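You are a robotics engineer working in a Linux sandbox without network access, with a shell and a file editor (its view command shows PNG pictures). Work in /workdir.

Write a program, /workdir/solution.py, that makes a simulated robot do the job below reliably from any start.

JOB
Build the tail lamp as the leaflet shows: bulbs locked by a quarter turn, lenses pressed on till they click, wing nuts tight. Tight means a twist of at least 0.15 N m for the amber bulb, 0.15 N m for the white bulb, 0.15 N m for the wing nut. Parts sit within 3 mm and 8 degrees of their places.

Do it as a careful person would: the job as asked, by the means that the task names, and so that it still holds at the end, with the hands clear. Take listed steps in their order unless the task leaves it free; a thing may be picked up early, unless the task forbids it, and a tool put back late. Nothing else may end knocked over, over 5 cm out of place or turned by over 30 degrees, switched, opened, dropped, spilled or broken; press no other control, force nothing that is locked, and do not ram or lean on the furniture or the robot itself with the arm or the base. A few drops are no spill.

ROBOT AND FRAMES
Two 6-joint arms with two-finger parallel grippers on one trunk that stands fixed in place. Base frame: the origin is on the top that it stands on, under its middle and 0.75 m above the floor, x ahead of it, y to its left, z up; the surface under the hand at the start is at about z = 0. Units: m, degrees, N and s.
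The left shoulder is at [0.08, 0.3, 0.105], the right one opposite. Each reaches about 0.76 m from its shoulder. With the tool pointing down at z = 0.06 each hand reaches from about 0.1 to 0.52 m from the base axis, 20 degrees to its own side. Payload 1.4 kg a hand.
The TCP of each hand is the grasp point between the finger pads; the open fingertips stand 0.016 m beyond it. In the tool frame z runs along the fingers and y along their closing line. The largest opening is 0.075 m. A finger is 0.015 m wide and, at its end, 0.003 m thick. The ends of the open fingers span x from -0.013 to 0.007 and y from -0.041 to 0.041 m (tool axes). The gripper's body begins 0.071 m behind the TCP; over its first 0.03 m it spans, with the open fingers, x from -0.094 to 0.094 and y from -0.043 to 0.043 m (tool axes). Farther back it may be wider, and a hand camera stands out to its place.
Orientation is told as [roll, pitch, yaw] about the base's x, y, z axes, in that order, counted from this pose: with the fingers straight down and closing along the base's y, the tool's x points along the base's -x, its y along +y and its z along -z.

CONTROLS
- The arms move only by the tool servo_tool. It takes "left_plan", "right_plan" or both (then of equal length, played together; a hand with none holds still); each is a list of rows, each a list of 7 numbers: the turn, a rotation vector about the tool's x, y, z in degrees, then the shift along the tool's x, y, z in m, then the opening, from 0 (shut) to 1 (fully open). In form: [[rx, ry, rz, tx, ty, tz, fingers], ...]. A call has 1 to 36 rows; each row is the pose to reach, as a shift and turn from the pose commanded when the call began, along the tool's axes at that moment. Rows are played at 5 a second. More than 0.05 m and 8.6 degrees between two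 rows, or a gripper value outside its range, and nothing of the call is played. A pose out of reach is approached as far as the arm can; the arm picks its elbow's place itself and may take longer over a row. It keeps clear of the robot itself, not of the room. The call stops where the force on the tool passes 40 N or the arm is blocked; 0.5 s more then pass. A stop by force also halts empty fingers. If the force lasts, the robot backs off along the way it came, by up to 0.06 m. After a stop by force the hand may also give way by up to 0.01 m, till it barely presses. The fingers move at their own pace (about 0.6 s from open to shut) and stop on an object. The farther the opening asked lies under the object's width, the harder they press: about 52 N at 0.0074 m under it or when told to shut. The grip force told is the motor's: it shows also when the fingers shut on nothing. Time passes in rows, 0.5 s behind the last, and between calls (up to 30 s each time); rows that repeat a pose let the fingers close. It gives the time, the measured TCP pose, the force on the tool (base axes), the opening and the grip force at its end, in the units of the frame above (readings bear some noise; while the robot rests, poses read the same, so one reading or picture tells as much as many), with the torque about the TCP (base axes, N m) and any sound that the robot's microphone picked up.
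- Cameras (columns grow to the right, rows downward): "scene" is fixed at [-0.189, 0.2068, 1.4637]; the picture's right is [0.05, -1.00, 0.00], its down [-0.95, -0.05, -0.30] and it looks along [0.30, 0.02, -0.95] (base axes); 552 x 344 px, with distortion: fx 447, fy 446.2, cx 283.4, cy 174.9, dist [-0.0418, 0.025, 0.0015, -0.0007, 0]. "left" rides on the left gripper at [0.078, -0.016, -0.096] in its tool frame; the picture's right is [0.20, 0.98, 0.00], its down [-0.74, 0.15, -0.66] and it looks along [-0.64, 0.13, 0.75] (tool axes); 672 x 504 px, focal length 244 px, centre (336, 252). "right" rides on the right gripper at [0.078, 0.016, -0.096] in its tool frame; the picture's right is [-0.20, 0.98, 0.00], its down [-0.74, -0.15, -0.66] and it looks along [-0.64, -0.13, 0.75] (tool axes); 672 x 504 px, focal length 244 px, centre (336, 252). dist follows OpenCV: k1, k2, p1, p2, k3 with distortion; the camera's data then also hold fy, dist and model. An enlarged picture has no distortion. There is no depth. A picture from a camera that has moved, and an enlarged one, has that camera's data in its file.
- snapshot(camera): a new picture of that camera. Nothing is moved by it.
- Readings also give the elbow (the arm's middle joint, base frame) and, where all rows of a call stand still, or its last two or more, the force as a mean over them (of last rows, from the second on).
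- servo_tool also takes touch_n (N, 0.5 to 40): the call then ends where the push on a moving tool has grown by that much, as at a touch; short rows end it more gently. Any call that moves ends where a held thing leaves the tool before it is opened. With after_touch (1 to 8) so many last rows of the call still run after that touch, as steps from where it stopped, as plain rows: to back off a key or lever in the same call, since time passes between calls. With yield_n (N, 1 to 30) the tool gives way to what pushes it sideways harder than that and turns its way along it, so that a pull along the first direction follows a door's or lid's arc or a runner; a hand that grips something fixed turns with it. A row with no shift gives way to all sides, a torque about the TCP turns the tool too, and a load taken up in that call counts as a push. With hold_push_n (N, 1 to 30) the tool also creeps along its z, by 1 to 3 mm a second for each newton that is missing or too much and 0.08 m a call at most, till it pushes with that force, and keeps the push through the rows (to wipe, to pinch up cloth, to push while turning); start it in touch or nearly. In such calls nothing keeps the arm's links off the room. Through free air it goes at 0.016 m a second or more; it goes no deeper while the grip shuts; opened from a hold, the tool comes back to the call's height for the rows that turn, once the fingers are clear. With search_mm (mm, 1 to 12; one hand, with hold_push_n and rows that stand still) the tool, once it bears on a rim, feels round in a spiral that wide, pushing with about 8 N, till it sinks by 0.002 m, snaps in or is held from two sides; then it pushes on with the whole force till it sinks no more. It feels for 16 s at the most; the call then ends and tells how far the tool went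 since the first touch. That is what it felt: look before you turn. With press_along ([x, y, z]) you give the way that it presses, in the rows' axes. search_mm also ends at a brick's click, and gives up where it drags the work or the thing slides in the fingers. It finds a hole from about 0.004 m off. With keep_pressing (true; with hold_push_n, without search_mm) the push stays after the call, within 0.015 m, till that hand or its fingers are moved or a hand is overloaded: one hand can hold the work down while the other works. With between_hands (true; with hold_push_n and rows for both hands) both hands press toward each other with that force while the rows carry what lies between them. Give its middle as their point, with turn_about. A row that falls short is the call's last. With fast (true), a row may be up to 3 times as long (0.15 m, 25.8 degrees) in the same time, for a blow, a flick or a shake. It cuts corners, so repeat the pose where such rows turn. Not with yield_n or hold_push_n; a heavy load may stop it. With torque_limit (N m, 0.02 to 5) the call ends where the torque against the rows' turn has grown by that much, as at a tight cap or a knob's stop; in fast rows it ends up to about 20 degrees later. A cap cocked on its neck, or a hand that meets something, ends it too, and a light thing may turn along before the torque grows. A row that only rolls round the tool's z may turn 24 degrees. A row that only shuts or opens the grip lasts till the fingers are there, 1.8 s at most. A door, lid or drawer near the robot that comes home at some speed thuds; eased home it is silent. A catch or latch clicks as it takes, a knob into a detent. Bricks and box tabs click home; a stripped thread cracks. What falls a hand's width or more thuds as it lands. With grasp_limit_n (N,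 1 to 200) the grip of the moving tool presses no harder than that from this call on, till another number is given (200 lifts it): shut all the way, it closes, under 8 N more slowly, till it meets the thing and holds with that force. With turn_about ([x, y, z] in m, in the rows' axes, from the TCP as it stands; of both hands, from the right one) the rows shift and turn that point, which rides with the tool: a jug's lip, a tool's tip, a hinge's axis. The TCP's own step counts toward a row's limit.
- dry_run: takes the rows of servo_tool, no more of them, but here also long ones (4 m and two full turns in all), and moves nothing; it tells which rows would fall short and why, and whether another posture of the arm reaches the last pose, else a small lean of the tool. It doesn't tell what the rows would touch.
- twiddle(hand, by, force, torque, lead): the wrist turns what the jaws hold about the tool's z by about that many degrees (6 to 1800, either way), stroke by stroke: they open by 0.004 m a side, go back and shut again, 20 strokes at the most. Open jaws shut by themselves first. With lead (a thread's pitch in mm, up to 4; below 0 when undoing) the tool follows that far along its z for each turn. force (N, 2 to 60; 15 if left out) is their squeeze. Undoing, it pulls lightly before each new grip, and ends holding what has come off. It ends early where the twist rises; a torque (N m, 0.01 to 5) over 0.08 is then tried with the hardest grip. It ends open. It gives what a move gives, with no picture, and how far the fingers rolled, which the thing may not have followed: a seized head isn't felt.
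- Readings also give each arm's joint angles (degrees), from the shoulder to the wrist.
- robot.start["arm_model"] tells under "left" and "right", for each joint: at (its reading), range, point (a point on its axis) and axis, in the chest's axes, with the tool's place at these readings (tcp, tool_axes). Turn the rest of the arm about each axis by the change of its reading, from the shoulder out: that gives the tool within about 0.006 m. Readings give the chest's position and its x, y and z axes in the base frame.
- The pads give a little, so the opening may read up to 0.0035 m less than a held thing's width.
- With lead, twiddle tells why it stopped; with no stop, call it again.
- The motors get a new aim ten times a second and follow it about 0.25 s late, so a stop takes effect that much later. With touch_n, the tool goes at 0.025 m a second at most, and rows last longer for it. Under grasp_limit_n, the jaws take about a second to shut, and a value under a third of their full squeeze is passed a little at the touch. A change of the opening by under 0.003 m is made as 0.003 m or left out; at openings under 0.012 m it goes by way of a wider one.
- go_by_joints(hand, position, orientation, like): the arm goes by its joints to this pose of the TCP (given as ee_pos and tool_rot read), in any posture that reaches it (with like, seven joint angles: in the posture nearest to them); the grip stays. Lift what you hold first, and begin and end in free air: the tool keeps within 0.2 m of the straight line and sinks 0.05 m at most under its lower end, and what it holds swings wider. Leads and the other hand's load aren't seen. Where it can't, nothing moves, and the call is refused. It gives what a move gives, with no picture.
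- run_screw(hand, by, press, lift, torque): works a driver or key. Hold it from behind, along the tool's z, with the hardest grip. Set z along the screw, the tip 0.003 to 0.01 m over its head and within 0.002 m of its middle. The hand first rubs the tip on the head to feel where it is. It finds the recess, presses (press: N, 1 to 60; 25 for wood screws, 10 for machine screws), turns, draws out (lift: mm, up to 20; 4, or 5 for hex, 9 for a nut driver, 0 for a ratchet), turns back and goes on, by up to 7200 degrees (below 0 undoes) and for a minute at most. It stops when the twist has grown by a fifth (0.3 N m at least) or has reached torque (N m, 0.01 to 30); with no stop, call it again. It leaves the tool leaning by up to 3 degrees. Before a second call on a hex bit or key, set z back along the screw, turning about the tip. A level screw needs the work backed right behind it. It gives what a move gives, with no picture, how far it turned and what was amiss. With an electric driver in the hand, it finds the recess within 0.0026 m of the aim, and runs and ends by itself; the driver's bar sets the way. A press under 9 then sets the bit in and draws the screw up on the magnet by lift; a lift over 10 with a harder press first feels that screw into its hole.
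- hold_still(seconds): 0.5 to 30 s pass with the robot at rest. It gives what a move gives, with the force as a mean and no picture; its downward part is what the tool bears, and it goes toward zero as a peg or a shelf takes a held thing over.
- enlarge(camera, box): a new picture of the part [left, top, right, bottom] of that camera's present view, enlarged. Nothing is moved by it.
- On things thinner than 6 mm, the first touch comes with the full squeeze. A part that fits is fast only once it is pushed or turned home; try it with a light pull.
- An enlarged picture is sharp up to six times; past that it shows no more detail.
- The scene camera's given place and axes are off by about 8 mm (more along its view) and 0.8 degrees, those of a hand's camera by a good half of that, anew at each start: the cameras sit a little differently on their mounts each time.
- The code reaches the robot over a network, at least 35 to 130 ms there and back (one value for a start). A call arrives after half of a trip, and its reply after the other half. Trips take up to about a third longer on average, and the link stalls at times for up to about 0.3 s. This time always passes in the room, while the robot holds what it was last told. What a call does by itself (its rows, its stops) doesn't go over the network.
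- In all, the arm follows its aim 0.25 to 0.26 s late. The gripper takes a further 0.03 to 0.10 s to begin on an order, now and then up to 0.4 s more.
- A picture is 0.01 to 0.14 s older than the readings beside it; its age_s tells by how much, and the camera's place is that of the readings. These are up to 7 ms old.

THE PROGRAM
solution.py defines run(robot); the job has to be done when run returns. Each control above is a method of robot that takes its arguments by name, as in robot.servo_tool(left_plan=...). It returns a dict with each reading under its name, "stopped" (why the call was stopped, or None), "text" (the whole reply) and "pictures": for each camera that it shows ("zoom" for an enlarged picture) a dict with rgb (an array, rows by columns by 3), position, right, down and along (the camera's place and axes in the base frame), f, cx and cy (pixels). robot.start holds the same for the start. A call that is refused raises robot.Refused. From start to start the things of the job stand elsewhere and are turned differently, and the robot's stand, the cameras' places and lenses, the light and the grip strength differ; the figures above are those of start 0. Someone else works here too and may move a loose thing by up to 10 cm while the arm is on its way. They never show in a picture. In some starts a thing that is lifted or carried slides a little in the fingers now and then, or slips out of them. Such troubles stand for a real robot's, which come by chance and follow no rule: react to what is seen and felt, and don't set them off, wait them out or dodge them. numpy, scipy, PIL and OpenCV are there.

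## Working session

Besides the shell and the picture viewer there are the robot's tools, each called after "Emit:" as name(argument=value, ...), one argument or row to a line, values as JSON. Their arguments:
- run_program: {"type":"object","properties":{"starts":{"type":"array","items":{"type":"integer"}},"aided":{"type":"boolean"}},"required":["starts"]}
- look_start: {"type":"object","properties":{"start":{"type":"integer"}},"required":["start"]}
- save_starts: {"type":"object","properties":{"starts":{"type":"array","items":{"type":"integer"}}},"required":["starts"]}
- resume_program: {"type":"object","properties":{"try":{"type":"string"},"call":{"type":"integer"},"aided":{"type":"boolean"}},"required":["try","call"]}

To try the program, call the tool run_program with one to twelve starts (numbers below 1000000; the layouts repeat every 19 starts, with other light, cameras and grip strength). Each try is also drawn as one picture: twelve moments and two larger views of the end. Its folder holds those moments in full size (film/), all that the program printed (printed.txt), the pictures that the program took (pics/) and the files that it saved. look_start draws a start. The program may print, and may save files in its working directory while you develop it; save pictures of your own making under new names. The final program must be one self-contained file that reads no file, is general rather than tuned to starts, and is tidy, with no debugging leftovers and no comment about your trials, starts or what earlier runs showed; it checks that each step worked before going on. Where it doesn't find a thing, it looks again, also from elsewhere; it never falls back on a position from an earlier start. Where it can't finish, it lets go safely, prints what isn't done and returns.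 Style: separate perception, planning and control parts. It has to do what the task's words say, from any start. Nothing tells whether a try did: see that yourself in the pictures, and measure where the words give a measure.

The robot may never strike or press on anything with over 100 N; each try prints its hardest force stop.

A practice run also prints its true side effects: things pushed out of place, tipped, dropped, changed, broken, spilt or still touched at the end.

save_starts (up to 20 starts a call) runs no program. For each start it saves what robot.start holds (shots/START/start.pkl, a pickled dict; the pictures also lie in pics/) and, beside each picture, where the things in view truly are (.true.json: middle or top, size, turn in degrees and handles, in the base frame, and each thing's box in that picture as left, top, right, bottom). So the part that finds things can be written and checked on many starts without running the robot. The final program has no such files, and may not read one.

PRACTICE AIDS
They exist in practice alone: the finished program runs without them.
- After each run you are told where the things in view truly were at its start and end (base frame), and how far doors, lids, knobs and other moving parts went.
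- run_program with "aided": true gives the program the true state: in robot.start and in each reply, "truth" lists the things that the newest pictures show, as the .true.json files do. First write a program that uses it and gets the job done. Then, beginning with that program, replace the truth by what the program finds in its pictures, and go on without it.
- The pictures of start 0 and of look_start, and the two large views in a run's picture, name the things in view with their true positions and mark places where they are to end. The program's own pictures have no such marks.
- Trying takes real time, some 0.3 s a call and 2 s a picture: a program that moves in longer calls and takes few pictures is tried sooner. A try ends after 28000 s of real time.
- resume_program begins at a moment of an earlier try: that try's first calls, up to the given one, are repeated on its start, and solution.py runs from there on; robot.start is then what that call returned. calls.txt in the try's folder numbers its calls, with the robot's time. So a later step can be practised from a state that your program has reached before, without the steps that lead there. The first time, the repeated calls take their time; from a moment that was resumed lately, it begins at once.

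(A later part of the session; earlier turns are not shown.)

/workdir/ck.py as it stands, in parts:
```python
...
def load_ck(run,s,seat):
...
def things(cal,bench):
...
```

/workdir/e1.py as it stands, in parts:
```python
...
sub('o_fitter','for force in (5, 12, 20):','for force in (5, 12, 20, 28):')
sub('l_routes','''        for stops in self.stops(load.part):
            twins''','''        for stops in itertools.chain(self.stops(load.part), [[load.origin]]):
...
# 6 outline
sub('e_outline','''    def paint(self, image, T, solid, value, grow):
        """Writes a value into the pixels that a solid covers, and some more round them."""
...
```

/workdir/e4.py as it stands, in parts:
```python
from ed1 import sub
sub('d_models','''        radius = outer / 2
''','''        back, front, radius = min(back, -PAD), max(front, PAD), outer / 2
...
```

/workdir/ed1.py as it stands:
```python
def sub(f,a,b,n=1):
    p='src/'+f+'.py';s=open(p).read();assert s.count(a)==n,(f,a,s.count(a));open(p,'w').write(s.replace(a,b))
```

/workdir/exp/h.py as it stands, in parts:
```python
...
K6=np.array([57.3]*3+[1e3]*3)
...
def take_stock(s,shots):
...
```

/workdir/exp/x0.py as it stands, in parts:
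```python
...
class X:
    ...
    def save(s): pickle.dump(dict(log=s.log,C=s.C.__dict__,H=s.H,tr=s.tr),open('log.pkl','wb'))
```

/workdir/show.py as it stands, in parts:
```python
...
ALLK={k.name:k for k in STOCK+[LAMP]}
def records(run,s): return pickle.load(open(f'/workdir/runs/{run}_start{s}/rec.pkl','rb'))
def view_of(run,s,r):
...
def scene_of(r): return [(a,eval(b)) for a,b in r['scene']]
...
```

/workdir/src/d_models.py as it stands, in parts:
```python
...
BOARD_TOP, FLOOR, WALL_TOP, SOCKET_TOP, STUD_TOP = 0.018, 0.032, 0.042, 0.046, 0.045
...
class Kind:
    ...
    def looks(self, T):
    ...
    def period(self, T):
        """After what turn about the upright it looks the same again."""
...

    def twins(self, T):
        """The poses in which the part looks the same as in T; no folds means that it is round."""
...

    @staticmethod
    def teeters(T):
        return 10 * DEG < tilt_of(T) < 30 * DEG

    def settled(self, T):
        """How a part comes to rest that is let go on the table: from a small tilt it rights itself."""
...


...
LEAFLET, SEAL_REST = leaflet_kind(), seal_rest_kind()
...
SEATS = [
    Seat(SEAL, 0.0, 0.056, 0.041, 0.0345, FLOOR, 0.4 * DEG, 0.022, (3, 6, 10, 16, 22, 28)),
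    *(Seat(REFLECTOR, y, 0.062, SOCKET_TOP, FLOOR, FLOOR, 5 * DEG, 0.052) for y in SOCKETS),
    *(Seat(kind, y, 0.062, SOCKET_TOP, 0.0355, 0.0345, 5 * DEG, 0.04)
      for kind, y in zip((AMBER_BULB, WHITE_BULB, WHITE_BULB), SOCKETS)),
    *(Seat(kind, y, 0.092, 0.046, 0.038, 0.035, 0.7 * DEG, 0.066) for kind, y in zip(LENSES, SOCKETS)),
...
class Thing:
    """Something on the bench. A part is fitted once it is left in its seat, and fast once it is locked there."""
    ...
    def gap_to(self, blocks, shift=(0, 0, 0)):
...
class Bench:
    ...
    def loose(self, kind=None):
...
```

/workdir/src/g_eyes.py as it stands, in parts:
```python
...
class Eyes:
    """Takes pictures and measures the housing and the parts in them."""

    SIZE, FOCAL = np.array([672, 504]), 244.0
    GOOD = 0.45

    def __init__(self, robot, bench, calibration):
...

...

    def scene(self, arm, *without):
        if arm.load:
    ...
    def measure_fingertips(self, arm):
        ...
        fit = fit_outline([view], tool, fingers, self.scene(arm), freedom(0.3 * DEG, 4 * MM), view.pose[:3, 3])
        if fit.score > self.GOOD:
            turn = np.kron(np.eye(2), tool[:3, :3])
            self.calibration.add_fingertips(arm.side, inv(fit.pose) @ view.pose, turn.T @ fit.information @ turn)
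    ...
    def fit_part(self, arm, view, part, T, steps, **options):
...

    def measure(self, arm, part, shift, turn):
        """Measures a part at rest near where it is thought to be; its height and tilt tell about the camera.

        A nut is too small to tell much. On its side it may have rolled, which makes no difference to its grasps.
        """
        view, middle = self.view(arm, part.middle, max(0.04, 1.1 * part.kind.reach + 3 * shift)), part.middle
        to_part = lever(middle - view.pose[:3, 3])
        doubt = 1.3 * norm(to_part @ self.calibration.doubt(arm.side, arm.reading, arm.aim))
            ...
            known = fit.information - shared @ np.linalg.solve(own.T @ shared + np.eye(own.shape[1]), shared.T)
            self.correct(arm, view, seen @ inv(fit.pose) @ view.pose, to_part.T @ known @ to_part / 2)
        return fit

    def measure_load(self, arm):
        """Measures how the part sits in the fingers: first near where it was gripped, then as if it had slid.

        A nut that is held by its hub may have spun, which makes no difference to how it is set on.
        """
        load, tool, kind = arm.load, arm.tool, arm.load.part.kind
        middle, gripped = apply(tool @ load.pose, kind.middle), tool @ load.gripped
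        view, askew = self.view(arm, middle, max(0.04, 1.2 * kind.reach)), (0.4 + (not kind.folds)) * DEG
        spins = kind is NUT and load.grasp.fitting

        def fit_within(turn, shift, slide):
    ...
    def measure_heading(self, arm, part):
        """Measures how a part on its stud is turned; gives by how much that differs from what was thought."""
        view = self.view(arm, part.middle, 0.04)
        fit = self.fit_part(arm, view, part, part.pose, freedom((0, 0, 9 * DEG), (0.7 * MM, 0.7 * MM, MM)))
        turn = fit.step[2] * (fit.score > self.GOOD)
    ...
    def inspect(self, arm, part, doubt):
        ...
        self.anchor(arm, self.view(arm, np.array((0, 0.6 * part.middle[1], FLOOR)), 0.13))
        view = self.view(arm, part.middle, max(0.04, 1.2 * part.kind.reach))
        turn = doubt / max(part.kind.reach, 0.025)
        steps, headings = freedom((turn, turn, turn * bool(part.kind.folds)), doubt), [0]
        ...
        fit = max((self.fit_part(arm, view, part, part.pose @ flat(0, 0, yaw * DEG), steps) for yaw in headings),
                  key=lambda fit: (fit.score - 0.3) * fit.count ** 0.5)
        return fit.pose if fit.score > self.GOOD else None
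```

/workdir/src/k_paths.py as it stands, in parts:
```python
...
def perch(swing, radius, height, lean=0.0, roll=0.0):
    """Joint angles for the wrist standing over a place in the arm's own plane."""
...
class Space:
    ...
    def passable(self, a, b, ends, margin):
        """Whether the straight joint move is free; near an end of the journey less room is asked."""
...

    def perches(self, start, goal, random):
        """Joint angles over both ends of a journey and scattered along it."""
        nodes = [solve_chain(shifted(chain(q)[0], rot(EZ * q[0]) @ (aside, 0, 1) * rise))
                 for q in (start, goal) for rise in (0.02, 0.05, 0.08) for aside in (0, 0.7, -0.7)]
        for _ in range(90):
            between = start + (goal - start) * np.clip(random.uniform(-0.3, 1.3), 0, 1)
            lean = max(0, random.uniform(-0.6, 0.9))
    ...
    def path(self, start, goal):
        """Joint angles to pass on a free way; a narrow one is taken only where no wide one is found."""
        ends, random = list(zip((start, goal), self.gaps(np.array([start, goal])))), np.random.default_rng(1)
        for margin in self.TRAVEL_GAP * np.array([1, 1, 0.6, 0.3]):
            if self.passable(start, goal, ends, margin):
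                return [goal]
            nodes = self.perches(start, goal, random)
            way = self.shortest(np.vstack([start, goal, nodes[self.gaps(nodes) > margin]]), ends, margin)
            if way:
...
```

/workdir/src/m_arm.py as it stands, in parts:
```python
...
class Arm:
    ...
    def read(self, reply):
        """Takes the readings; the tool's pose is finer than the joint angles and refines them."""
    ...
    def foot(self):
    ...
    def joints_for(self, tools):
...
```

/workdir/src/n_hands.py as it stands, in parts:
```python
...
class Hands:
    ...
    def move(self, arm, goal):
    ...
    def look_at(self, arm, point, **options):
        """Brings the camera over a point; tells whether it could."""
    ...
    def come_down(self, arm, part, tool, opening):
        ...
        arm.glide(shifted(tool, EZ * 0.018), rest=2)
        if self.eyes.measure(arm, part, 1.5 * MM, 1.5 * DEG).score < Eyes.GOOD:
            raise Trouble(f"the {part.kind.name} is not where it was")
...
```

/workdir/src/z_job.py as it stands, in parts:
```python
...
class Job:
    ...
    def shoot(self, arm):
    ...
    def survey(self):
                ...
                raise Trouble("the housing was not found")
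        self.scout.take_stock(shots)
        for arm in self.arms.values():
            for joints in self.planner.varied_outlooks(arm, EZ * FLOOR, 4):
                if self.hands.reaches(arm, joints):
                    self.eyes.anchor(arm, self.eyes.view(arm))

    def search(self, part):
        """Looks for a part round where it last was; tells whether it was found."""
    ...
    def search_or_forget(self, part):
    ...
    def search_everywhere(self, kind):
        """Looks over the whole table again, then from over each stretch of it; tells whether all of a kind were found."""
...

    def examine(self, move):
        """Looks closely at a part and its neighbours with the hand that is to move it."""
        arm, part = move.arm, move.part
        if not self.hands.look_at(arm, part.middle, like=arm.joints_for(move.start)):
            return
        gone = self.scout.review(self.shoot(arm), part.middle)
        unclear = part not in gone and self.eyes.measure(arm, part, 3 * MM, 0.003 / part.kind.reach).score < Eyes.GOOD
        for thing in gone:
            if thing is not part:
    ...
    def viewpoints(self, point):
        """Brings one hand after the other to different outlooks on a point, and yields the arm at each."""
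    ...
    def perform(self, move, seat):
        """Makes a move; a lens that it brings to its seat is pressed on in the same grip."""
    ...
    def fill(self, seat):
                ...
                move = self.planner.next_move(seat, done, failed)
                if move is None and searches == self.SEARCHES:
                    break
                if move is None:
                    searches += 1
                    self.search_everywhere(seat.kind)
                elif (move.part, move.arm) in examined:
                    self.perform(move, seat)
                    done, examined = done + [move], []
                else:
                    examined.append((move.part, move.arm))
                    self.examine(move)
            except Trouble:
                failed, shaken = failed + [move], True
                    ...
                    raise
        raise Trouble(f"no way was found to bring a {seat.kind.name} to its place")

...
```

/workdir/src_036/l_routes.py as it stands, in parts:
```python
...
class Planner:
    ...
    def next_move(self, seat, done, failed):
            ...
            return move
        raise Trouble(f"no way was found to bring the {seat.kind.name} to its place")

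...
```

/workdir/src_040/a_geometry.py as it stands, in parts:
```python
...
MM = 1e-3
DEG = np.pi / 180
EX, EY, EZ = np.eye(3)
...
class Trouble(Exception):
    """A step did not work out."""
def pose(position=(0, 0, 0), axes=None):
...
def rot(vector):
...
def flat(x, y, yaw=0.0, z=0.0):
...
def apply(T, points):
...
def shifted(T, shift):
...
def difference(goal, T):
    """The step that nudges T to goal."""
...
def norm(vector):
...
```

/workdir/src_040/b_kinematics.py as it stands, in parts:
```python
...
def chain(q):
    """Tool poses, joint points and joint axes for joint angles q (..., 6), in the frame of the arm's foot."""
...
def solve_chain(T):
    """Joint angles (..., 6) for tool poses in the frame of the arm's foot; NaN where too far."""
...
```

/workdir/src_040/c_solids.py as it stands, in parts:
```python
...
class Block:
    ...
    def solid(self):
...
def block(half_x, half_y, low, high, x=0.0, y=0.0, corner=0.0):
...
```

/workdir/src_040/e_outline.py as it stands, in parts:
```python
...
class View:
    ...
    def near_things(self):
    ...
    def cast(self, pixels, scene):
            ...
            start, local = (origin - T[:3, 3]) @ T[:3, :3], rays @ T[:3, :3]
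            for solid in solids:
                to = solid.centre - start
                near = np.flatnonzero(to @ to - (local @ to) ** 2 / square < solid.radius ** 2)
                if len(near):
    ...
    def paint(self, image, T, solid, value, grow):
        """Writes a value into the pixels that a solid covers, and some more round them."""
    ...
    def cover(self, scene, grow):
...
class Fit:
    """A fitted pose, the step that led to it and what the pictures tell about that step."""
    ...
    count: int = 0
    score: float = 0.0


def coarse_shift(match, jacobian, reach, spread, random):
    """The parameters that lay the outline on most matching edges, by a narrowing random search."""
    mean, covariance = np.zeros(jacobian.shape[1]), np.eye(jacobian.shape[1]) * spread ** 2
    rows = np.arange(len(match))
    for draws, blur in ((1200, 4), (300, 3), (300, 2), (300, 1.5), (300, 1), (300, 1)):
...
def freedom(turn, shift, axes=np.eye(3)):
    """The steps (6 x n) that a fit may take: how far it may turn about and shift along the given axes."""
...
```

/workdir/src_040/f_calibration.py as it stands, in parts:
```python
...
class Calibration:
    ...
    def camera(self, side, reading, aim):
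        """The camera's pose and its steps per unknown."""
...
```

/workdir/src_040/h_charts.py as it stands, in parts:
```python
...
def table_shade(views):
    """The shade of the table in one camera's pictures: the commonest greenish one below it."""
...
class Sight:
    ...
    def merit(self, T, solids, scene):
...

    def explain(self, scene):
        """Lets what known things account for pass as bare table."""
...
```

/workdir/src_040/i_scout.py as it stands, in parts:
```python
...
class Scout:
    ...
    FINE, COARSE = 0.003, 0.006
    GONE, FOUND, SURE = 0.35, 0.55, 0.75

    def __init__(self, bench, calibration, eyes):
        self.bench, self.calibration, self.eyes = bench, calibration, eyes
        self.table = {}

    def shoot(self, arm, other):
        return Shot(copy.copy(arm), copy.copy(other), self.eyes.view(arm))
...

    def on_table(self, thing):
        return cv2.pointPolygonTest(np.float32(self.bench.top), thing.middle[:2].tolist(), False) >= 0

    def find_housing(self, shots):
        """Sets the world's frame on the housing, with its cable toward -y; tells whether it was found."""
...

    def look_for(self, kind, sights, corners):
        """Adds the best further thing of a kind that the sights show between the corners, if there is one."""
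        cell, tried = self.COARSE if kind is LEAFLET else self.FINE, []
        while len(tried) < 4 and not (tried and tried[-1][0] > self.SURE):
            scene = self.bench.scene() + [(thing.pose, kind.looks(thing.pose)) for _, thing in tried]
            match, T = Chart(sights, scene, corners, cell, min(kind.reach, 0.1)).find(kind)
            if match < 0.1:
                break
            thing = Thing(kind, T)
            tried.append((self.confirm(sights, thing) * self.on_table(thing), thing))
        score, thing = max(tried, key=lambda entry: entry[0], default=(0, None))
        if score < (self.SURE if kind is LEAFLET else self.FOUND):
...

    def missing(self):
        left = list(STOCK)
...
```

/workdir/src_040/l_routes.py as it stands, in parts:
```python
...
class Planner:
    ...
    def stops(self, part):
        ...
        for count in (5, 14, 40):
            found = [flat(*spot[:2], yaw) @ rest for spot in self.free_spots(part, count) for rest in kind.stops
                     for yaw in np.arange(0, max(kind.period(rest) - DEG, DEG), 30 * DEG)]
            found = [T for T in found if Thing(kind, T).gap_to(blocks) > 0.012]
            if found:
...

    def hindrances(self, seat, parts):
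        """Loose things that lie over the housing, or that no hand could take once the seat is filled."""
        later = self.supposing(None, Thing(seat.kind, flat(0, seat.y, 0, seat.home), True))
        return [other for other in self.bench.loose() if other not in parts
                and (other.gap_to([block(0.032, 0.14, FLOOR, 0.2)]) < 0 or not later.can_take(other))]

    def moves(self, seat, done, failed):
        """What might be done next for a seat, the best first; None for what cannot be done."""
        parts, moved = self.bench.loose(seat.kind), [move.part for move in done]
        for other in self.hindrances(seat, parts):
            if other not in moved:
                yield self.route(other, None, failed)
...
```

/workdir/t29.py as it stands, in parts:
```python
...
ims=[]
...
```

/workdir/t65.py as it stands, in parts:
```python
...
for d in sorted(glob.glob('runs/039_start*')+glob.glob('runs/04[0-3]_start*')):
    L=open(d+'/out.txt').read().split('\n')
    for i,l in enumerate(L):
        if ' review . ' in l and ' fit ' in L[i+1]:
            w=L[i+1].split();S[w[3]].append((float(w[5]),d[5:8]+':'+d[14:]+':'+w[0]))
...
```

```bash
cd /workdir && cat > e5.py <<'E'
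from ed1 import sub
sub('k_paths','''    def perches(self, start, goal, random):
        """Joint angles over both ends of a journey and scattered along it."""
        nodes = [solve_chain(shifted(chain(q)[0], rot(EZ * q[0]) @ (aside, 0, 1) * rise))
                 for q in (start, goal) for rise in (0.02, 0.05, 0.08) for aside in (0, 0.7, -0.7)]
        for _ in range(90):
''','''    def perches(self, start, goal, random, scattered):
        """Joint angles over both ends of a journey, drawn in from there, and so many scattered along it."""
        nodes = [solve_chain(shifted(chain(q)[0], rot(EZ * q[0]) @ (aside, 0, 1) * rise))
                 for q in (start, goal) for rise in (0.02, 0.05, 0.08) for aside in (0, 0.7, -0.7)]
        nodes += [perch(q[0], *drawn_in, roll) for q in (start, goal) for roll in (q[5], 0)
                  for drawn_in in ((0.17, 0.195, 15 * DEG), (0.15, 0.22, 30 * DEG), (0.12, 0.25, 42 * DEG))]
        for _ in range(scattered):
''')
sub('k_paths','''        for margin in self.TRAVEL_GAP * np.array([1, 1, 0.6, 0.3]):
            if self.passable(start, goal, ends, margin):
                return [goal]
            nodes = self.perches(start, goal, random)
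''','''        for margin, scattered in itertools.product(self.TRAVEL_GAP * np.array([1, 0.6, 0.3]), (0, 90)):
            if self.passable(start, goal, ends, margin):
                return [goal]
            nodes = self.perches(start, goal, random, scattered)
''')
sub('d_models','''    def twins(self, T):''','''    def headings(self, T, step):
        """T turned about the upright through the origin, step by step, till it looks the same again."""
        return [flat(0, 0, yaw) @ T for yaw in np.arange(0, max(self.period(T) - DEG, DEG), step)]

    def twins(self, T):''')
sub('l_routes','''            found = [flat(*spot[:2], yaw) @ rest for spot in self.free_spots(part, count) for rest in kind.stops
                     for yaw in np.arange(0, max(kind.period(rest) - DEG, DEG), 30 * DEG)]
''','''            found = [flat(*spot[:2]) @ T for spot in self.free_spots(part, count) for rest in kind.stops
                     for T in kind.headings(rest, 30 * DEG)]
''')
sub('g_eyes','''    GOOD = 0.45
''','''    GOOD, CLEAR = 0.45, 0.6
''')
sub('g_eyes','''    def measure_load(self, arm):''','''    def make_out(self, arm, part):
        """Measures a roughly known part, if need be by trying all its rests and headings; tells whether it was seen."""
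        kind = part.kind
        if self.measure(arm, part, 3 * MM, 0.003 / kind.reach).score > self.CLEAR:
            return True
        view = self.view(arm, part.middle, max(0.04, 1.1 * kind.reach + 0.015))
        bulk = np.average(kind.balls[:, :3], 0, kind.balls[:, 3] ** 3)
        guesses = [shifted(T, (apply(part.pose, bulk) - apply(T, bulk)) * (1, 1, 0))
                   for rest in kind.rests for T in kind.headings(rest, 20 * DEG)]
        fit, guess = max(((self.fit_part(arm, view, part, T, freedom((0, 0, 10 * DEG), (4 * MM, 4 * MM, MM)), tries=1), T)
                          for T in guesses), key=lambda entry: entry[0].evidence)
        if fit.score < self.GOOD:
            return False
        part.pose = shifted(fit.pose, EZ * (guess - fit.pose)[2, 3])
        return self.measure(arm, part, 1.5 * MM, 0.002 / kind.reach).score > self.GOOD

    def measure_load(self, arm):''')
sub('g_eyes','''                  key=lambda fit: (fit.score - 0.3) * fit.count ** 0.5)''','''                  key=lambda fit: fit.evidence)''')
sub('e_outline','''    score: float = 0.0

''','''    score: float = 0.0

    @property
    def evidence(self):
        return (self.score - 0.3) * self.count ** 0.5

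''')
sub('z_job','''    def examine(self, move):
        """Looks closely at a part and its neighbours with the hand that is to move it."""
        arm, part = move.arm, move.part
        if not self.hands.look_at(arm, part.middle, like=arm.joints_for(move.start)):
            return
        gone = self.scout.review(self.shoot(arm), part.middle)
        unclear = part not in gone and self.eyes.measure(arm, part, 3 * MM, 0.003 / part.kind.reach).score < Eyes.GOOD
''','''    def examine(self, part, arm, move):
        """Looks closely at a part and its neighbours, with the hand turned as for the move if there is one."""
        if not self.hands.look_at(arm, part.middle, like=move and arm.joints_for(move.start)):
            return
        gone = self.scout.review(self.shoot(arm), part.middle)
        unclear = part not in gone and not self.eyes.make_out(arm, part)
''')
sub('z_job','''                if move is None and searches == self.SEARCHES:
                    break
                if move is None:
                    searches += 1
                    self.search_everywhere(seat.kind)
                elif (move.part, move.arm) in examined:
                    self.perform(move, seat)
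                    done, examined = done + [move], []
                else:
                    examined.append((move.part, move.arm))
                    self.examine(move)
''','''                looks = [(move.part, move.arm)] if move else itertools.product(self.bench.loose(seat.kind),
                                                                               self.arms.values())
                look = next((look for look in looks if look not in examined), None)
                if look:
                    examined.append(look)
                    self.examine(*look, move)
                elif move:
                    self.perform(move, seat)
                    done, examined = done + [move], []
                elif searches < self.SEARCHES:
                    searches += 1
                    self.search_everywhere(seat.kind)
                else:
                    break
''')
sub('z_job','''f"no way was found to bring a {seat.kind.name} to its place"''','''f"no way was found to bring the {seat.kind.name} to its place"''')
sub('l_routes','''        parts, moved = self.bench.loose(seat.kind), [move.part for move in done]
''','''        parts, moved = self.bench.loose(seat.kind), [move.part for move in done]
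        parts = [part for part in parts if self.over_housing(part)] or parts
''')
sub('l_routes','''    def hindrances(self, seat, parts):''','''    @staticmethod
    def over_housing(part):
        return part.gap_to([block(0.032, 0.14, FLOOR, 0.2)]) < 0

    def hindrances(self, seat, parts):''')
sub('l_routes','''        return [other for other in self.bench.loose() if other not in parts
                and (other.gap_to([block(0.032, 0.14, FLOOR, 0.2)]) < 0 or not later.can_take(other))]''','''        return [other for other in self.bench.loose()
                if other not in parts and (self.over_housing(other) or not later.can_take(other))]''')
E
python3 e5.py && cat > t61.py <<'E'
from ck import *
cal,bench,arms,pl=load_ck('040',56,0)
L,R=arms['left'],arms['right']
m=pl.next_move(SEATS[0],[],[]);goal=m.arm.joints_for(shifted(m.start,EZ*.035))
pk=pl.parking(L,goal);sp=pl.space(L)
t=time.time()
print(np.round(np.array(sp.path(L.joints,pk))/DEG));print(time.time()-t)
rnd=np.random.default_rng(0)
for run,s in(('040',56),('040',57),('040',65),('040',60)):
  cal,bench,arms,pl=load_ck(run,s,0);res=[]
  for arm in arms.values():
    o=pl.other(arm);o.reading=o.aim=perch((1 if o.side=='left' else -1)*100*DEG,.17,.16);sp=pl.space(arm)
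    Q=[q for th in bench.things if th.kind is not LEAFLET for q in pl.varied_outlooks(arm,th.middle,3)]+[pl.parking(arm,o.joints)]*5
    for k in range(40):
        a,b=(Q[i] for i in rnd.choice(len(Q),2,replace=False));t=time.time()
        try: n=len(sp.path(a,b))
        except Blocked: n=0
        res.append((n,time.time()-t))
  res=np.array(res);print(s,np.bincount(res[:,0].astype(int)),np.percentile(res[:,1],[50,90,100]))
E
python3 t61.py
```

```text
[[-37. -23. 106.  82.  -0.  62.]
 [120. -38. 109.  79.  -0.   0.]
 [120.   3.  94.  83.  -0.   0.]]
0.39709019660949707
56 [ 0 61 13  6] [0.01 0.16 0.66]
57 [ 0 76  4] [0.   0.01 0.03]
65 [ 0 73  5  2] [0.01 0.01 0.18]
60 [ 0 73  7] [0.01 0.01 0.06]
```

```bash
cd /workdir && cat > t66.py <<'E'
from show import *
import re
rnd=np.random.default_rng(0)
class E(Eyes):
    def __init__(s,v,sc): s.v,s.sc,s.n=v,sc,0
    def view(s,*a): return s.v
    def scene(s,*a): return s.sc
    def measure(s,*a): s.n+=1;return Fit(None,None,score=s.n-1.)
cases=[]
for d in sorted(glob.glob('runs/040_start*')+glob.glob('runs/041_start*')):
    L=open(d+'/out.txt').read().split('\n')
    for i,l in enumerate(L):
        if ' review . ' in l and ' fit ' in L[i+1]: w=L[i+1].split();cases.append((d[5:8],d[14:],int(w[0]),w[3],float(w[5])))
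cnt={};RR={}
for run,s,n,name,sc in cases:
    cnt[name]=cnt.get(name,0)+1
    if sc>.6 and cnt[name]>(25 if 'nut' in name else 4): continue
    if (run,s) not in RR: RR={(run,s):records(run,s)}
    r=[r for r in RR[run,s] if r['n']==n][0];kind=ALLK[name.replace('_',' ')];T=r['out'] if sc>.6 else r['T']
    bulk=apply(T,np.average(kind.balls[:,:3],0,kind.balls[:,3]**3))*(1,1,0)
    part=Thing(kind,pose(bulk+np.r_[rnd.normal(0,.002,2),0])@flat(0,0,rnd.uniform(-1,1)*min(3,.02/kind.reach*2))@pose(-bulk)@T if sc>.6 else T)
    t=time.time();ok=E(view_of(run,s,r),scene_of(r)).make_out(None,part)
    tw=kind.twins(part.pose);e=min((difference(x,T)*K6 for x in tw),key=lambda e:norm(e))
    if sc<.6 or not ok or norm(e[:3])>12 or norm(e[3:5])>2.5: print(run,s,n,name,sc,ok,np.round(e),round(time.time()-t,1))
print(cnt)
E
python3 t66.py
```

```text
040 61 763 wing_nut 0.25 False [0. 0. 0. 0. 0. 0.] 0.1
040 61 801 wing_nut 0.7 True [-13.   9.  -1.  -0.   0.   1.] 1.3
040 62 749 wing_nut 0.91 False [-0.  0. 87.  4. 11.  0.] 1.2
040 65 360 amber_bulb 0.27 True [  -0.   -0. -159.    2.   59.    0.] 0.9
040 65 438 amber_bulb 0.25 True [160.   4.   3.  -2.  60.  -0.] 1.0
040 68 1029 wing_nut 0.56 True [ 0.  0. -0.  0.  0.  0.] 1.3
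040 69 675 wing_nut 0.59 False [0. 0. 0. 0. 0. 0.] 1.3
041 57 408 wing_nut 0.51 True [ 0.  0. -0. -1. -0.  0.] 1.4
041 57 418 wing_nut 0.3 False [0. 0. 0. 0. 0. 0.] 1.2
041 57 426 wing_nut 0.36 False [0. 0. 0. 0. 0. 0.] 1.2
041 57 434 wing_nut 0.48 True [ 0.  0.  4. -0.  1.  0.] 1.3
041 57 444 wing_nut 0.33 False [0. 0. 0. 0. 0. 0.] 1.2
041 57 452 wing_nut 0.35 False [0. 0. 0. 0. 0. 0.] 1.2
041 57 460 wing_nut 0.43 False [0. 0. 0. 0. 0. 0.] 1.4
041 60 400 wing_nut 0.52 True [ 0.  0.  8.  2. -5.  0.] 1.3
041 61 436 wing_nut 0.59 True [-0. -0.  5. -2. -1.  0.] 1.2
041 61 501 wing_nut 0.15 True [76. 49.  4. -0. -0.  6.] 1.1
041 68 202 wing_nut 0.2 True [-39.  82.  20.  -5.  -1.   6.] 1.1
{'seal': 10, 'reflector': 29, 'amber_bulb': 12, 'white_bulb': 18, 'amber_lens': 11, 'red_lens': 12, 'white_lens': 9, 'guard': 34, 'wing_nut': 139}
```

```bash
cd /workdir && python3 show.py 040 62 4 0.6 749 69:675 61:763 && cp tmp/a.png tmp/b.png && python3 show.py 041 57 4 0.6 408 418 426 460 && python3 -c "
from PIL import Image
a=Image.open('tmp/a.png');b=Image.open('tmp/b.png');m=Image.new('RGB',(a.width,a.height+b.height));m.paste(b,(0,0));m.paste(a,(0,b.height));m.save('tmp/a.png')"
```

```text
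3
4
```

View /workdir/tmp/a.png

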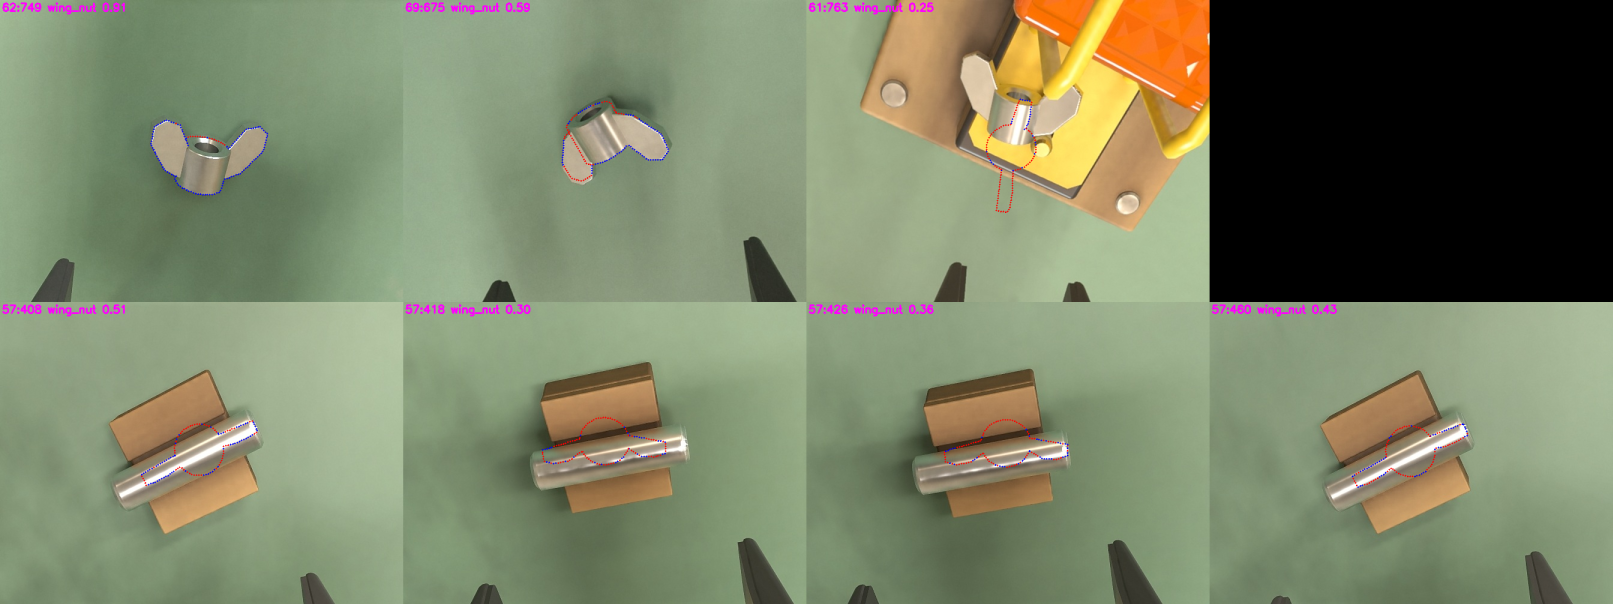

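```bash
cd /workdir && cat > t67.py <<'E'
from show import *
import collections
cases=[]
for d in sorted(glob.glob('runs/040_start*')+glob.glob('runs/041_start*')+glob.glob('runs/043_start6[17]')):
    L=open(d+'/out.txt').read().split('\n')
    for i,l in enumerate(L):
        if ' review . ' in l and ' fit ' in L[i+1]: w=L[i+1].split();cases.append((d[5:8],d[14:],int(w[0]),w[3],float(w[5])))
RR={};S=collections.defaultdict(list)
for run,s,n,name,sc in cases:
    if (run,s) not in RR: RR={(run,s):records(run,s)}
    r=[r for r in RR[run,s] if r['n']==n][0];kind=ALLK[name.replace('_',' ')];v=view_of(run,s,r);T=r['out']
    sight=Sight(v,table_shade([v]),[])
    out=[]
    for lo,hi in((2,6),(4,12),(8,20)):
        own=lambda g:v.cover([(T,[so for so in kind.solids if so.radius])],g)
        ring=own(hi)&~own(lo)&~v.cover([(a,[so for so in b if so.radius]) for a,b in scene_of(r)]+v.near_things(),6)
        out.append((sight.tints[ring]==0).mean() if ring.sum()>20 else 1)
    inner=(sight.tints[own(1)]!=0).mean()
    S[name].append((round(out[1],2),np.round(out+[inner],2),sc,f'{run}:{s}:{n}'))
for k,v in S.items():
    v.sort(key=lambda x:x[0]);print(k,len(v),np.round(np.percentile([x[1] for x in v],[10,50],0),2).tolist())
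    for x in v[:16 if 'nut' in k else 2]: print('    ',*x[1:])
E
python3 t67.py
```

```text
seal 10 [[0.97, 0.99, 1.0, 0.98], [0.98, 1.0, 1.0, 0.99]]
     [0.97 0.99 1.   0.99] 0.83 040:57:90
     [0.97 0.99 1.   0.99] 0.85 040:61:90
reflector 29 [[0.91, 0.98, 1.0, 0.66], [1.0, 1.0, 1.0, 0.67]]
     [0.81 0.9  0.98 0.74] 0.85 040:61:204
     [0.88 0.95 1.   0.71] 0.92 040:62:133
amber_bulb 12 [[0.72, 0.78, 0.86, 0.76], [0.94, 1.0, 1.0, 0.94]]
     [0.71 0.76 0.81 0.73] 0.27 040:65:360
     [0.68 0.76 0.85 0.74] 0.25 040:65:438
white_bulb 18 [[0.96, 0.99, 1.0, 0.91], [1.0, 1.0, 1.0, 0.94]]
     [0.96 0.99 1.   0.92] 0.82 040:57:382
     [0.96 0.99 1.   0.93] 0.91 040:64:327
amber_lens 11 [[0.93, 0.99, 1.0, 0.99], [0.99, 1.0, 1.0, 1.0]]
     [0.98 0.99 0.98 1.  ] 0.94 040:57:440
     [0.87 0.99 1.   1.  ] 1.0 040:64:474
red_lens 12 [[0.95, 0.97, 0.96, 0.99], [0.97, 1.0, 1.0, 1.0]]
     [0.92 0.93 0.93 1.  ] 0.83 040:62:503
     [0.97 0.97 0.96 1.  ] 0.81 040:69:495
white_lens 9 [[0.99, 1.0, 1.0, 0.79], [1.0, 1.0, 1.0, 0.82]]
     [1.   1.   1.   0.93] 0.9 040:57:508
     [1.   1.   1.   0.99] 0.98 040:60:560
guard 34 [[0.95, 0.97, 0.95, 0.99], [0.99, 1.0, 1.0, 1.0]]
     [0.74 0.81 0.81 1.  ] 0.86 041:68:87
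     [0.95 0.94 0.93 1.  ] 0.94 040:64:611
wing_nut 162 [[0.74, 0.77, 0.85, 0.63], [0.9, 0.98, 1.0, 0.88]]
     [0.03 0.05 0.08 1.  ] 0.48 041:57:434
     [0.06 0.11 0.15 1.  ] 0.51 041:57:408
     [0.09 0.11 0.13 0.98] 0.33 041:57:444
     [0.06 0.12 0.16 1.  ] 0.43 041:57:460
     [0.12 0.14 0.16 0.97] 0.3 041:57:418
     [0.13 0.14 0.18 0.96] 0.36 041:57:426
     [0.11 0.14 0.17 0.99] 0.35 041:57:452
     [0.53 0.63 0.73 0.88] 0.2 041:68:202
     [0.62 0.67 0.72 0.74] 0.15 041:61:501
     [0.66 0.7  0.8  0.47] 0.52 041:60:400
     [0.74 0.77 0.85 0.76] 0.81 040:61:1157
     [0.73 0.77 0.84 0.7 ] 0.85 040:64:908
     [0.75 0.77 0.84 0.64] 0.79 040:67:756
     [0.74 0.77 0.86 0.74] 0.82 040:67:1157
     [0.74 0.77 0.84 0.74] 0.82 040:68:798
     [0.7  0.77 0.84 0.79] 0.81 041:61:578
```

```bash
cd /workdir && cat > e6.py <<'E'
from ed1 import sub
import re
s=open('src/g_eyes.py').read()
a=s.index('    def make_out(');b=s.index('    def measure_load(')
open('src/g_eyes.py','w').write(s[:a]+s[b:])
sub('g_eyes','''    GOOD, CLEAR = 0.45, 0.6
''','''    GOOD = 0.45
''')
sub('g_eyes','''    def scene(self, arm, *without):''','''    def close_up(self, arm, part, margin=0.005):
        return self.view(arm, part.middle, max(0.04, 1.1 * part.kind.reach + margin))

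    def scene(self, arm, *without):''')
sub('g_eyes','''    def measure(self, arm, part, shift, turn):
        """Measures a part at rest near where it is thought to be; its height and tilt tell about the camera.

        A nut is too small to tell much. On its side it may have rolled, which makes no difference to its grasps.
        """
        view, middle = self.view(arm, part.middle, max(0.04, 1.1 * part.kind.reach + 3 * shift)), part.middle
        to_part''','''    def measure(self, arm, view, part, shift, turn, least=GOOD):
        """Measures a part at rest near where it is thought to be, and tells whether it fits there.

        Its height and tilt tell about the camera, though a nut is too small to tell much.
        On its side a nut may have rolled, which makes no difference to its grasps.
        """
        middle = part.middle
        to_part''')
sub('g_eyes','''        if fit.score > self.GOOD:
            seen, part.pose''','''        if fit.score > least:
            seen, part.pose''')
sub('g_eyes','''to_part.T @ known @ to_part / 2)
        return fit
''','''to_part.T @ known @ to_part / 2)
        return fit.score > least

    def try_every_way(self, arm, view, part):
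        """Lays a part in the rest and heading that fit best round where its bulk seems to be."""
        kind, steps = part.kind, freedom((0, 0, 10 * DEG), (4 * MM, 4 * MM, 1.5 * MM))
        bulk = np.average(kind.balls[:, :3], 0, kind.balls[:, 3] ** 3)
        guesses = [shifted(T, (apply(part.pose, bulk) - apply(T, bulk)) * (1, 1, 0))
                   for rest in kind.rests for T in kind.headings(rest, 20 * DEG)]
        fit, guess = max(((self.fit_part(arm, view, part, T, steps), T) for T in guesses), key=lambda pair: pair[0].evidence)
        if fit.score > self.GOOD:
            part.pose = shifted(fit.pose, EZ * (guess - fit.pose)[2, 3])
''')
sub('g_eyes','''        view = self.view(arm, part.middle, 0.04)
        fit = self.fit_part(arm, view, part, part.pose, freedom((0, 0, 9 * DEG), (0.7 * MM, 0.7 * MM, MM)))''','''        steps = freedom((0, 0, 9 * DEG), (0.7 * MM, 0.7 * MM, MM))
        fit = self.fit_part(arm, self.close_up(arm, part), part, part.pose, steps)''')
sub('g_eyes','''        view = self.view(arm, part.middle, max(0.04, 1.2 * part.kind.reach))
        turn = doubt / max(part.kind.reach, 0.025)''','''        view, turn = self.close_up(arm, part), doubt / max(part.kind.reach, 0.025)''')
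sub('n_hands','''        if self.eyes.measure(arm, part, 1.5 * MM, 1.5 * DEG).score < Eyes.GOOD:''','''        if not self.eyes.measure(arm, self.eyes.close_up(arm, part), part, 1.5 * MM, 1.5 * DEG):''')
sub('h_charts','''    def explain(self, scene):''','''    def bare_round(self, T, solids, scene, pixels):
        """The share of bare table in a ring round a body, so many pixels wide, where nothing known is in the way."""
        inner, outer = (self.view.cover([(T, solids)], grow) for grow in (pixels // 2, pixels // 2 + pixels))
        ring = outer & ~inner & (self.weight > 0) & ~self.view.cover(scene, pixels)
        return ((self.tints[ring] == 0).sum() + 5) / (ring.sum() + 5)

    def explain(self, scene):''')
sub('e_outline','''            for solid in solids:
                self.paint(mask, T, solid, 1, grow)''','''            for solid in solids:
                if solid.radius:
                    self.paint(mask, T, solid, 1, grow)''')
sub('i_scout','''    GONE, FOUND, SURE = 0.35, 0.55, 0.75
''','''    GONE, FOUND, SURE = 0.35, 0.55, 0.75
    CLEAR, BARE = 0.6, 0.45
''')
sub('i_scout','''        self.table = {}

''','''        self.table, self.decoys = {}, []

''')
sub('i_scout','''    def look_for(self, kind, sights, corners):
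        """Adds the best further thing of a kind that the sights show between the corners, if there is one."""
        cell, tried = self.COARSE if kind is LEAFLET else self.FINE, []
        while len(tried) < 4 and not (tried and tried[-1][0] > self.SURE):
            scene = self.bench.scene() + [(thing.pose, kind.looks(thing.pose)) for _, thing in tried]
            match, T = Chart(sights, scene, corners, cell, min(kind.reach, 0.1)).find(kind)
            if match < 0.1:
                break
            thing = Thing(kind, T)
            tried.append((self.confirm(sights, thing) * self.on_table(thing), thing))
''','''    def credible(self, sights, thing):
        """Whether a find lies on the table; a part also has bare table round it, and is no known decoy."""
        if cv2.pointPolygonTest(np.float32(self.bench.top), thing.middle[:2].tolist(), False) < 0:
            return False
        if not thing.kind.grasps:
            return True
        solids, scene = thing.kind.solids, self.bench.scene()
        best = max(sights, key=lambda sight: sight.merit(thing.pose, solids, scene))
        return (best.bare_round(thing.pose, solids, scene, 4) > self.BARE
                and not any(decoy.kind is thing.kind and norm(decoy.middle - thing.middle) < 0.02 for decoy in self.decoys))

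    def look_for(self, kind, sights, corners):
        """Adds the best further thing of a kind that the sights show between the corners, if there is one."""
        cell, tried = self.COARSE if kind is LEAFLET else self.FINE, []
        while len(tried) < 6 and not (tried and tried[-1][0] > self.SURE):
            scene = self.bench.scene() + [(thing.pose, kind.looks(thing.pose)) for _, thing in tried]
            match, T = Chart(sights, scene, corners, cell, min(kind.reach, 0.1)).find(kind)
            if match < 0.1:
                break
            thing = Thing(kind, T)
            tried.append((self.confirm(sights, thing) * self.credible(sights, thing), thing))
''')
sub('i_scout','''    def on_table(self, thing):
        return cv2.pointPolygonTest(np.float32(self.bench.top), thing.middle[:2].tolist(), False) >= 0

''','')
sub('i_scout','''    def missing(self):''','''    def make_out(self, arm, part):
        """Measures a roughly known part in a close-up; tells whether that shows it, and not something else."""
        eyes, view, turn = self.eyes, self.eyes.close_up(arm, part, 0.012), 0.003 / part.kind.reach
        if not eyes.measure(arm, view, part, 3 * MM, turn, self.CLEAR):
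            eyes.try_every_way(arm, view, part)
            if not eyes.measure(arm, view, part, 2 * MM, turn):
                return False
        sight = Sight(view, self.table[arm.side], [])
        return sight.bare_round(part.pose, part.kind.solids, self.bench.scene(part), 8) > self.BARE

    def missing(self):''')
sub('z_job','''        unclear = part not in gone and not self.eyes.make_out(arm, part)
        for thing in gone:
            if thing is not part:
                self.search(thing)
        if unclear or part in gone:
            self.search_or_forget(part)
        if unclear:
            raise Trouble(f"the {part.kind.name} was not seen clearly")
''','''        if part not in gone and not self.scout.make_out(arm, part):
            self.scout.decoys.append(part)
            gone.append(part)
        for thing in gone:
            if not self.search(thing) and thing is part:
                self.bench.things.remove(part)
''')
sub('z_job','''            self.scout.take_stock(shots)
        return kind not in self.scout.missing()''','''            self.scout.take_stock(shots)
        if kind in self.scout.missing() and self.scout.decoys:
            self.scout.decoys = []
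            self.scout.take_stock(shots)
        return kind not in self.scout.missing()''')
E
python3 e6.py; cat t29.py
```

```text
from of import *
ims=[]
for s in map(int,sys.argv[1:]) if sys.argv[1:] else ALL:
    d,cal,bench,scout,shots=offline(s);t=time.time();ok=scout.find_housing(shots);t1=time.time();H=truth_housing(d['truth'])
    log=[];c0=scout.confirm
    def cf(S,th): r=c0(S,th);log.append((th,r));return r
    scout.confirm=cf;scout.take_stock(shots);tr=things_from_truth(d['truth'],H);save_layout(s,cal,bench)
    err=[min([norm((t.middle-th.middle)[:2]) for t in tr if t.kind is th.kind] or [0])*1e3 for th in bench.things if th.kind.grasps]
    print(s,ok,len(cal.sightings),(difference(cal.base,inv(H))*K6)[2:5],'t',round(t1-t),round(time.time()-t1),'missing',[k.name for k in scout.missing()],'err',np.round(err).astype(int))
    print('    weak',[(th.kind.name,round(float(r),2)) for th,r in log if th in bench.things and r<.75],'false',[(th.kind.name,round(float(r),2)) for th,r in log if th not in bench.things and r>.4],flush=True)
    ims.append(plot(cal,bench))
import os;grid(ims,3,os.environ.get("O","/workdir/tmp/a.png"))
```

```bash
cd /workdir && cat > e7.py <<'E'
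from ed1 import sub
sub('z_job','''        if part not in gone and not self.scout.make_out(arm, part):
            self.scout.decoys.append(part)
            gone.append(part)
        for thing in gone:
            if not self.search(thing) and thing is part:
                self.bench.things.remove(part)
''','''        viewers = itertools.chain([arm], () if part in gone else self.viewpoints(part.middle, arm))
        seen = any(self.scout.make_out(viewer, part) for viewer in viewers)
        if not seen and part not in gone:
            self.scout.decoys.append(part)
        for thing in gone:
            if thing is not part:
                self.search(thing)
        if not seen:
            self.search_or_forget(part)
''')
sub('z_job','''    def viewpoints(self, point):''','''    def viewpoints(self, point, first=None):''')
sub('z_job','''        for arm in sorted(self.arms.values(), key=lambda arm: norm(arm.foot[:3, 3] - point)):
            for joints in self.planner.varied''','''        for arm in sorted(self.arms.values(), key=lambda arm: (arm is not first, norm(arm.foot[:3, 3] - point))):
            for joints in self.planner.varied''')
E
python3 e7.py
python3 - <<'E'
s=open('/workdir/t29.py').read()
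s=s.replace("scout.confirm=cf;","scout.confirm=cf;BR=[];b0=Sight.bare_round\n    def br(*a): r=b0(*a);BR.append(round(float(r),2));return r\n    Sight.bare_round=br;")
s=s.replace("    ims.append(plot","    Sight.bare_round=b0;print('    bare',sorted(BR)[:4]);ims.append(plot")
open('/workdir/t29.py','w').write(s)
E
(python3 t29.py 0 20 2 22 23 24 6 26 27 > tmp/o1.txt &  O=tmp/b.png python3 t29.py 9 29 30 12 13 33 34 35 36 > tmp/o2.txt; wait); cat tmp/o1.txt tmp/o2.txt | cut -c1-170
```

```text
0 True 11 [ 0.17 -1.31  2.54] t 6 24 missing [] err [1 2 0 2 1 0 0 0 1 0 0 0 0]
    weak [] false []
    bare [0.78, 0.9, 0.96, 0.98]
20 True 13 [ 0.43  2.56 -1.55] t 6 23 missing [] err [1 2 1 2 1 1 2 0 1 1 1 0 1]
    weak [('seal rest', 0.73)] false []
    bare [0.75, 0.82, 0.82, 0.86]
2 True 14 [-0.55 12.05  0.42] t 9 23 missing [] err [1 2 1 1 1 0 1 1 1 1 2 1 1]
    weak [] false []
    bare [0.79, 0.85, 0.96, 0.98]
22 True 12 [-0.12 -3.4  -1.  ] t 6 28 missing [] err [4 2 3 6 2 0 1 1 1 1 1 1 2]
    weak [('reflector', 0.74)] false [('reflector', 0.74), ('reflector', 0.7), ('reflector', 0.7)]
    bare [0.3, 0.35, 0.64, 0.69]
23 True 12 [0.14 1.16 4.65] t 8 28 missing [] err [1 2 3 7 6 1 1 1 1 1 1 1 5]
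    weak [('white lens', 0.75), ('reflector', 0.71)] false [('reflector', 0.43)]
    bare [0.01, 0.01, 0.03, 0.35]
24 True 11 [ -1.69 -11.09  21.36] t 6 24 missing [] err [19 14 22 23 18 17 17 19 17 16 16 20 19]
    weak [] false []
    bare [0.84, 0.87, 0.92, 0.94]
6 True 11 [ 0.9  -4.16 15.1 ] t 6 22 missing [] err [17 16 15 20 16 17 13 18 14 14 16 14 12]
    weak [] false []
    bare [0.91, 0.96, 0.97, 0.98]
26 True 11 [-0.71 13.7   1.38] t 6 22 missing [] err [2 2 3 2 2 1 1 1 1 2 1 2 0]
    weak [] false []
    bare [0.73, 0.75, 0.75, 0.96]
27 True 13 [-0.9   5.02 -0.38] t 8 21 missing [] err [2 2 3 2 1 2 3 1 3 2 3 2 2]
    weak [] false []
    bare [0.84, 0.89, 0.91, 0.93]
9 True 12 [-0.85  6.9   1.8 ] t 6 24 missing [] err [1 2 1 2 1 1 1 1 1 2 2 1 0]
    weak [] false []
    bare [0.91, 0.99, 1.0, 1.0]
29 True 13 [ 0.66 -6.47 -2.29] t 6 22 missing [] err [1 1 0 1 1 0 2 1 2 1 1 1 1]
    weak [] false []
    bare [0.93, 0.97, 0.97, 0.98]
30 True 12 [-0.32  5.16  0.63] t 6 23 missing [] err [2 1 3 3 0 1 1 1 1 1 1 1 1]
    weak [] false []
    bare [0.73, 0.88, 0.95, 0.97]
12 True 11 [ 0.73 10.71 -0.66] t 6 30 missing [] err [3 2 1 1 1 0 1 0 1 1 1 1 1]
    weak [('reflector', 0.74), ('reflector', 0.73)] false [('reflector', 0.73), ('reflector', 0.46), ('reflector', 0.46)]
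    bare [0.56, 0.89, 0.97, 0.97]
13 True 11 [-0.35  6.29 -2.96] t 6 24 missing [] err [1 2 1 2 1 1 1 2 3 3 2 1 0]
    weak [('seal rest', 0.73), ('reflector', 0.72)] false [('reflector', 0.41)]
    bare [0.56, 0.7, 0.94, 0.96]
33 True 13 [-0.29  6.9   0.74] t 7 21 missing [] err [1 3 2 3 1 2 3 1 1 0 2 1 1]
    weak [] false []
    bare [0.67, 0.89, 0.9, 0.96]
34 True 12 [ 3.14 -6.47 -0.76] t 10 29 missing [] err [2 1 3 2 3 1 1 2 1 0 1 0 1]
    weak [] false [('leaflet', 0.44), ('leaflet', 0.49), ('leaflet', 0.67)]
    bare [0.64, 0.82, 0.93, 0.95]
35 True 11 [ 0.02 -1.83  0.16] t 6 25 missing [] err [1 2 1 1 0 1 1 1 1 2 1 1 1]
    weak [('reflector', 0.74)] false [('reflector', 0.45), ('reflector', 0.41)]
    bare [0.43, 0.43, 0.55, 0.9]
36 True 13 [ 0.76 -3.21 -5.72] t 6 26 missing [] err [2 4 2 3 1 2 1 3 4 4 4 1 2]
    weak [('seal rest', 0.69), ('wing nut', 0.72)] false [('wing nut', 0.47), ('wing nut', 0.48), ('wing nut', 0.42)]
    bare [0.27, 0.36, 0.42, 0.68]
```

```bash
cd /workdir && sed -i 's/t=time.time();ok=E(view_of(run,s,r),scene_of(r)).make_out(None,part)/t=time.time();p0=part.pose;v=view_of(run,s,r);E(v,scene_of(r)).try_every_way(None,v,part);ok=part.pose is not p0/' t66.py && (python3 t66.py > tmp/o1.txt & NS=1 python3 t35.py 0 20 2 22 23 24 6 26 27 9 29 30 12 13 33 34 35 36 > tmp/o2.txt; wait); cat tmp/o1.txt tmp/o2.txt | cut -c1-200
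```

```text
Still running in the background as job /tmp/bash_jobs.1000/42f3326c4f36 (pid 14074).
```

```bash
cd /workdir; cat /tmp/bash_jobs.1000/42f3326c4f36/rc 2>/dev/null; cat tmp/o1.txt tmp/o2.txt | cut -c1-200; pgrep -af 't35|t66'
```

```text
040 61 763 wing_nut 0.25 False [0. 0. 0. 0. 0. 0.] 0.4
040 61 801 wing_nut 0.7 False [  0.  -0. -99.  13.   0.   0.] 4.6
040 62 749 wing_nut 0.91 False [-0.  0. 87.  4. 11.  0.] 4.4
040 65 360 amber_bulb 0.27 True [   0.   -0. -159.    2.   59.    0.] 3.0
040 65 438 amber_bulb 0.25 True [160.   4.   3.  -2.  60.  -0.] 2.9
040 68 1029 wing_nut 0.56 True [ 0.  0. -0.  0.  0.  0.] 4.4
040 69 675 wing_nut 0.59 False [0. 0. 0. 0. 0. 0.] 4.4
041 57 408 wing_nut 0.51 True [ 0.  0.  0. -1. -0.  0.] 4.8
041 57 418 wing_nut 0.3 False [0. 0. 0. 0. 0. 0.] 4.7
041 57 426 wing_nut 0.36 False [0. 0. 0. 0. 0. 0.] 4.3
041 57 434 wing_nut 0.48 True [ 0.  0.  5. -0.  1.  0.] 4.5
041 57 444 wing_nut 0.33 False [0. 0. 0. 0. 0. 0.] 4.0
041 57 452 wing_nut 0.35 False [0. 0. 0. 0. 0. 0.] 4.5
041 57 460 wing_nut 0.43 True [ 0.  0.  7. -0.  1.  0.] 4.8
041 60 400 wing_nut 0.52 True [ 0.  0.  8.  2. -5.  0.] 4.2
041 61 436 wing_nut 0.59 True [-0. -0.  5. -2. -1.  0.] 4.5
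041 61 501 wing_nut 0.15 True [76. 49.  4. -0. -0.  6.] 4.4
041 68 202 wing_nut 0.2 True [-39.  82.  20.  -5.  -1.   6.] 4.4
{'seal': 10, 'reflector': 29, 'amber_bulb': 12, 'white_bulb': 18, 'amber_lens': 11, 'red_lens': 12, 'white_lens': 9, 'guard': 34, 'wing_nut': 139}
0 329 l1|l0|l0|l0|l10|l8|l8|l1|l1|[wing nut]l15_ l0|l1|lSHOVE(78) lSHOVE(63) lSHOVE(30) lSHOVE(52) lSHOVE(36) lSHOVE(66) lSHOVE(36) lSHOVE(66)|lSHOVE(43) lSHOVE(43) lSHOVE(16) lSHOVE(43) lSHOVE(16) lS
       ('loop', 'wing nut')
       ('loop', 'wing nut')
1 260 l5|l1|r0(25)|l1|l1|l9|l8|rSHOVE(27) rSHOVE(43) r2(23) l1|r1|r1|r1|rSHOVE(16) rSHOVE(39) rSHOVE(31) rSHOVE(42) rSHOVE(31) rSHOVE(42) rSHOVE(31) rSHOVE(42)|rSHOVE(113) rSHOVE(91) rSHOVE(18) rSHOVE
       ('loop', 'wing nut')
       ('loop', 'wing nut')
2 314 [guard]r1 l5|l0|l1|l1|l10|l11|l38 l7|[guard]r0 rSHOVE(27) r1(15)|r1|r1|r1|rSHOVE(79) rSHOVE(81) rSHOVE(100) rSHOVE(86) rSHOVE(42) rSHOVE(45) rSHOVE(97) rSHOVE(35)|rSHOVE(21) rSHOVE(42) rSHOVE(63
       ('loop', 'wing nut')
       ('loop', 'wing nut')
```

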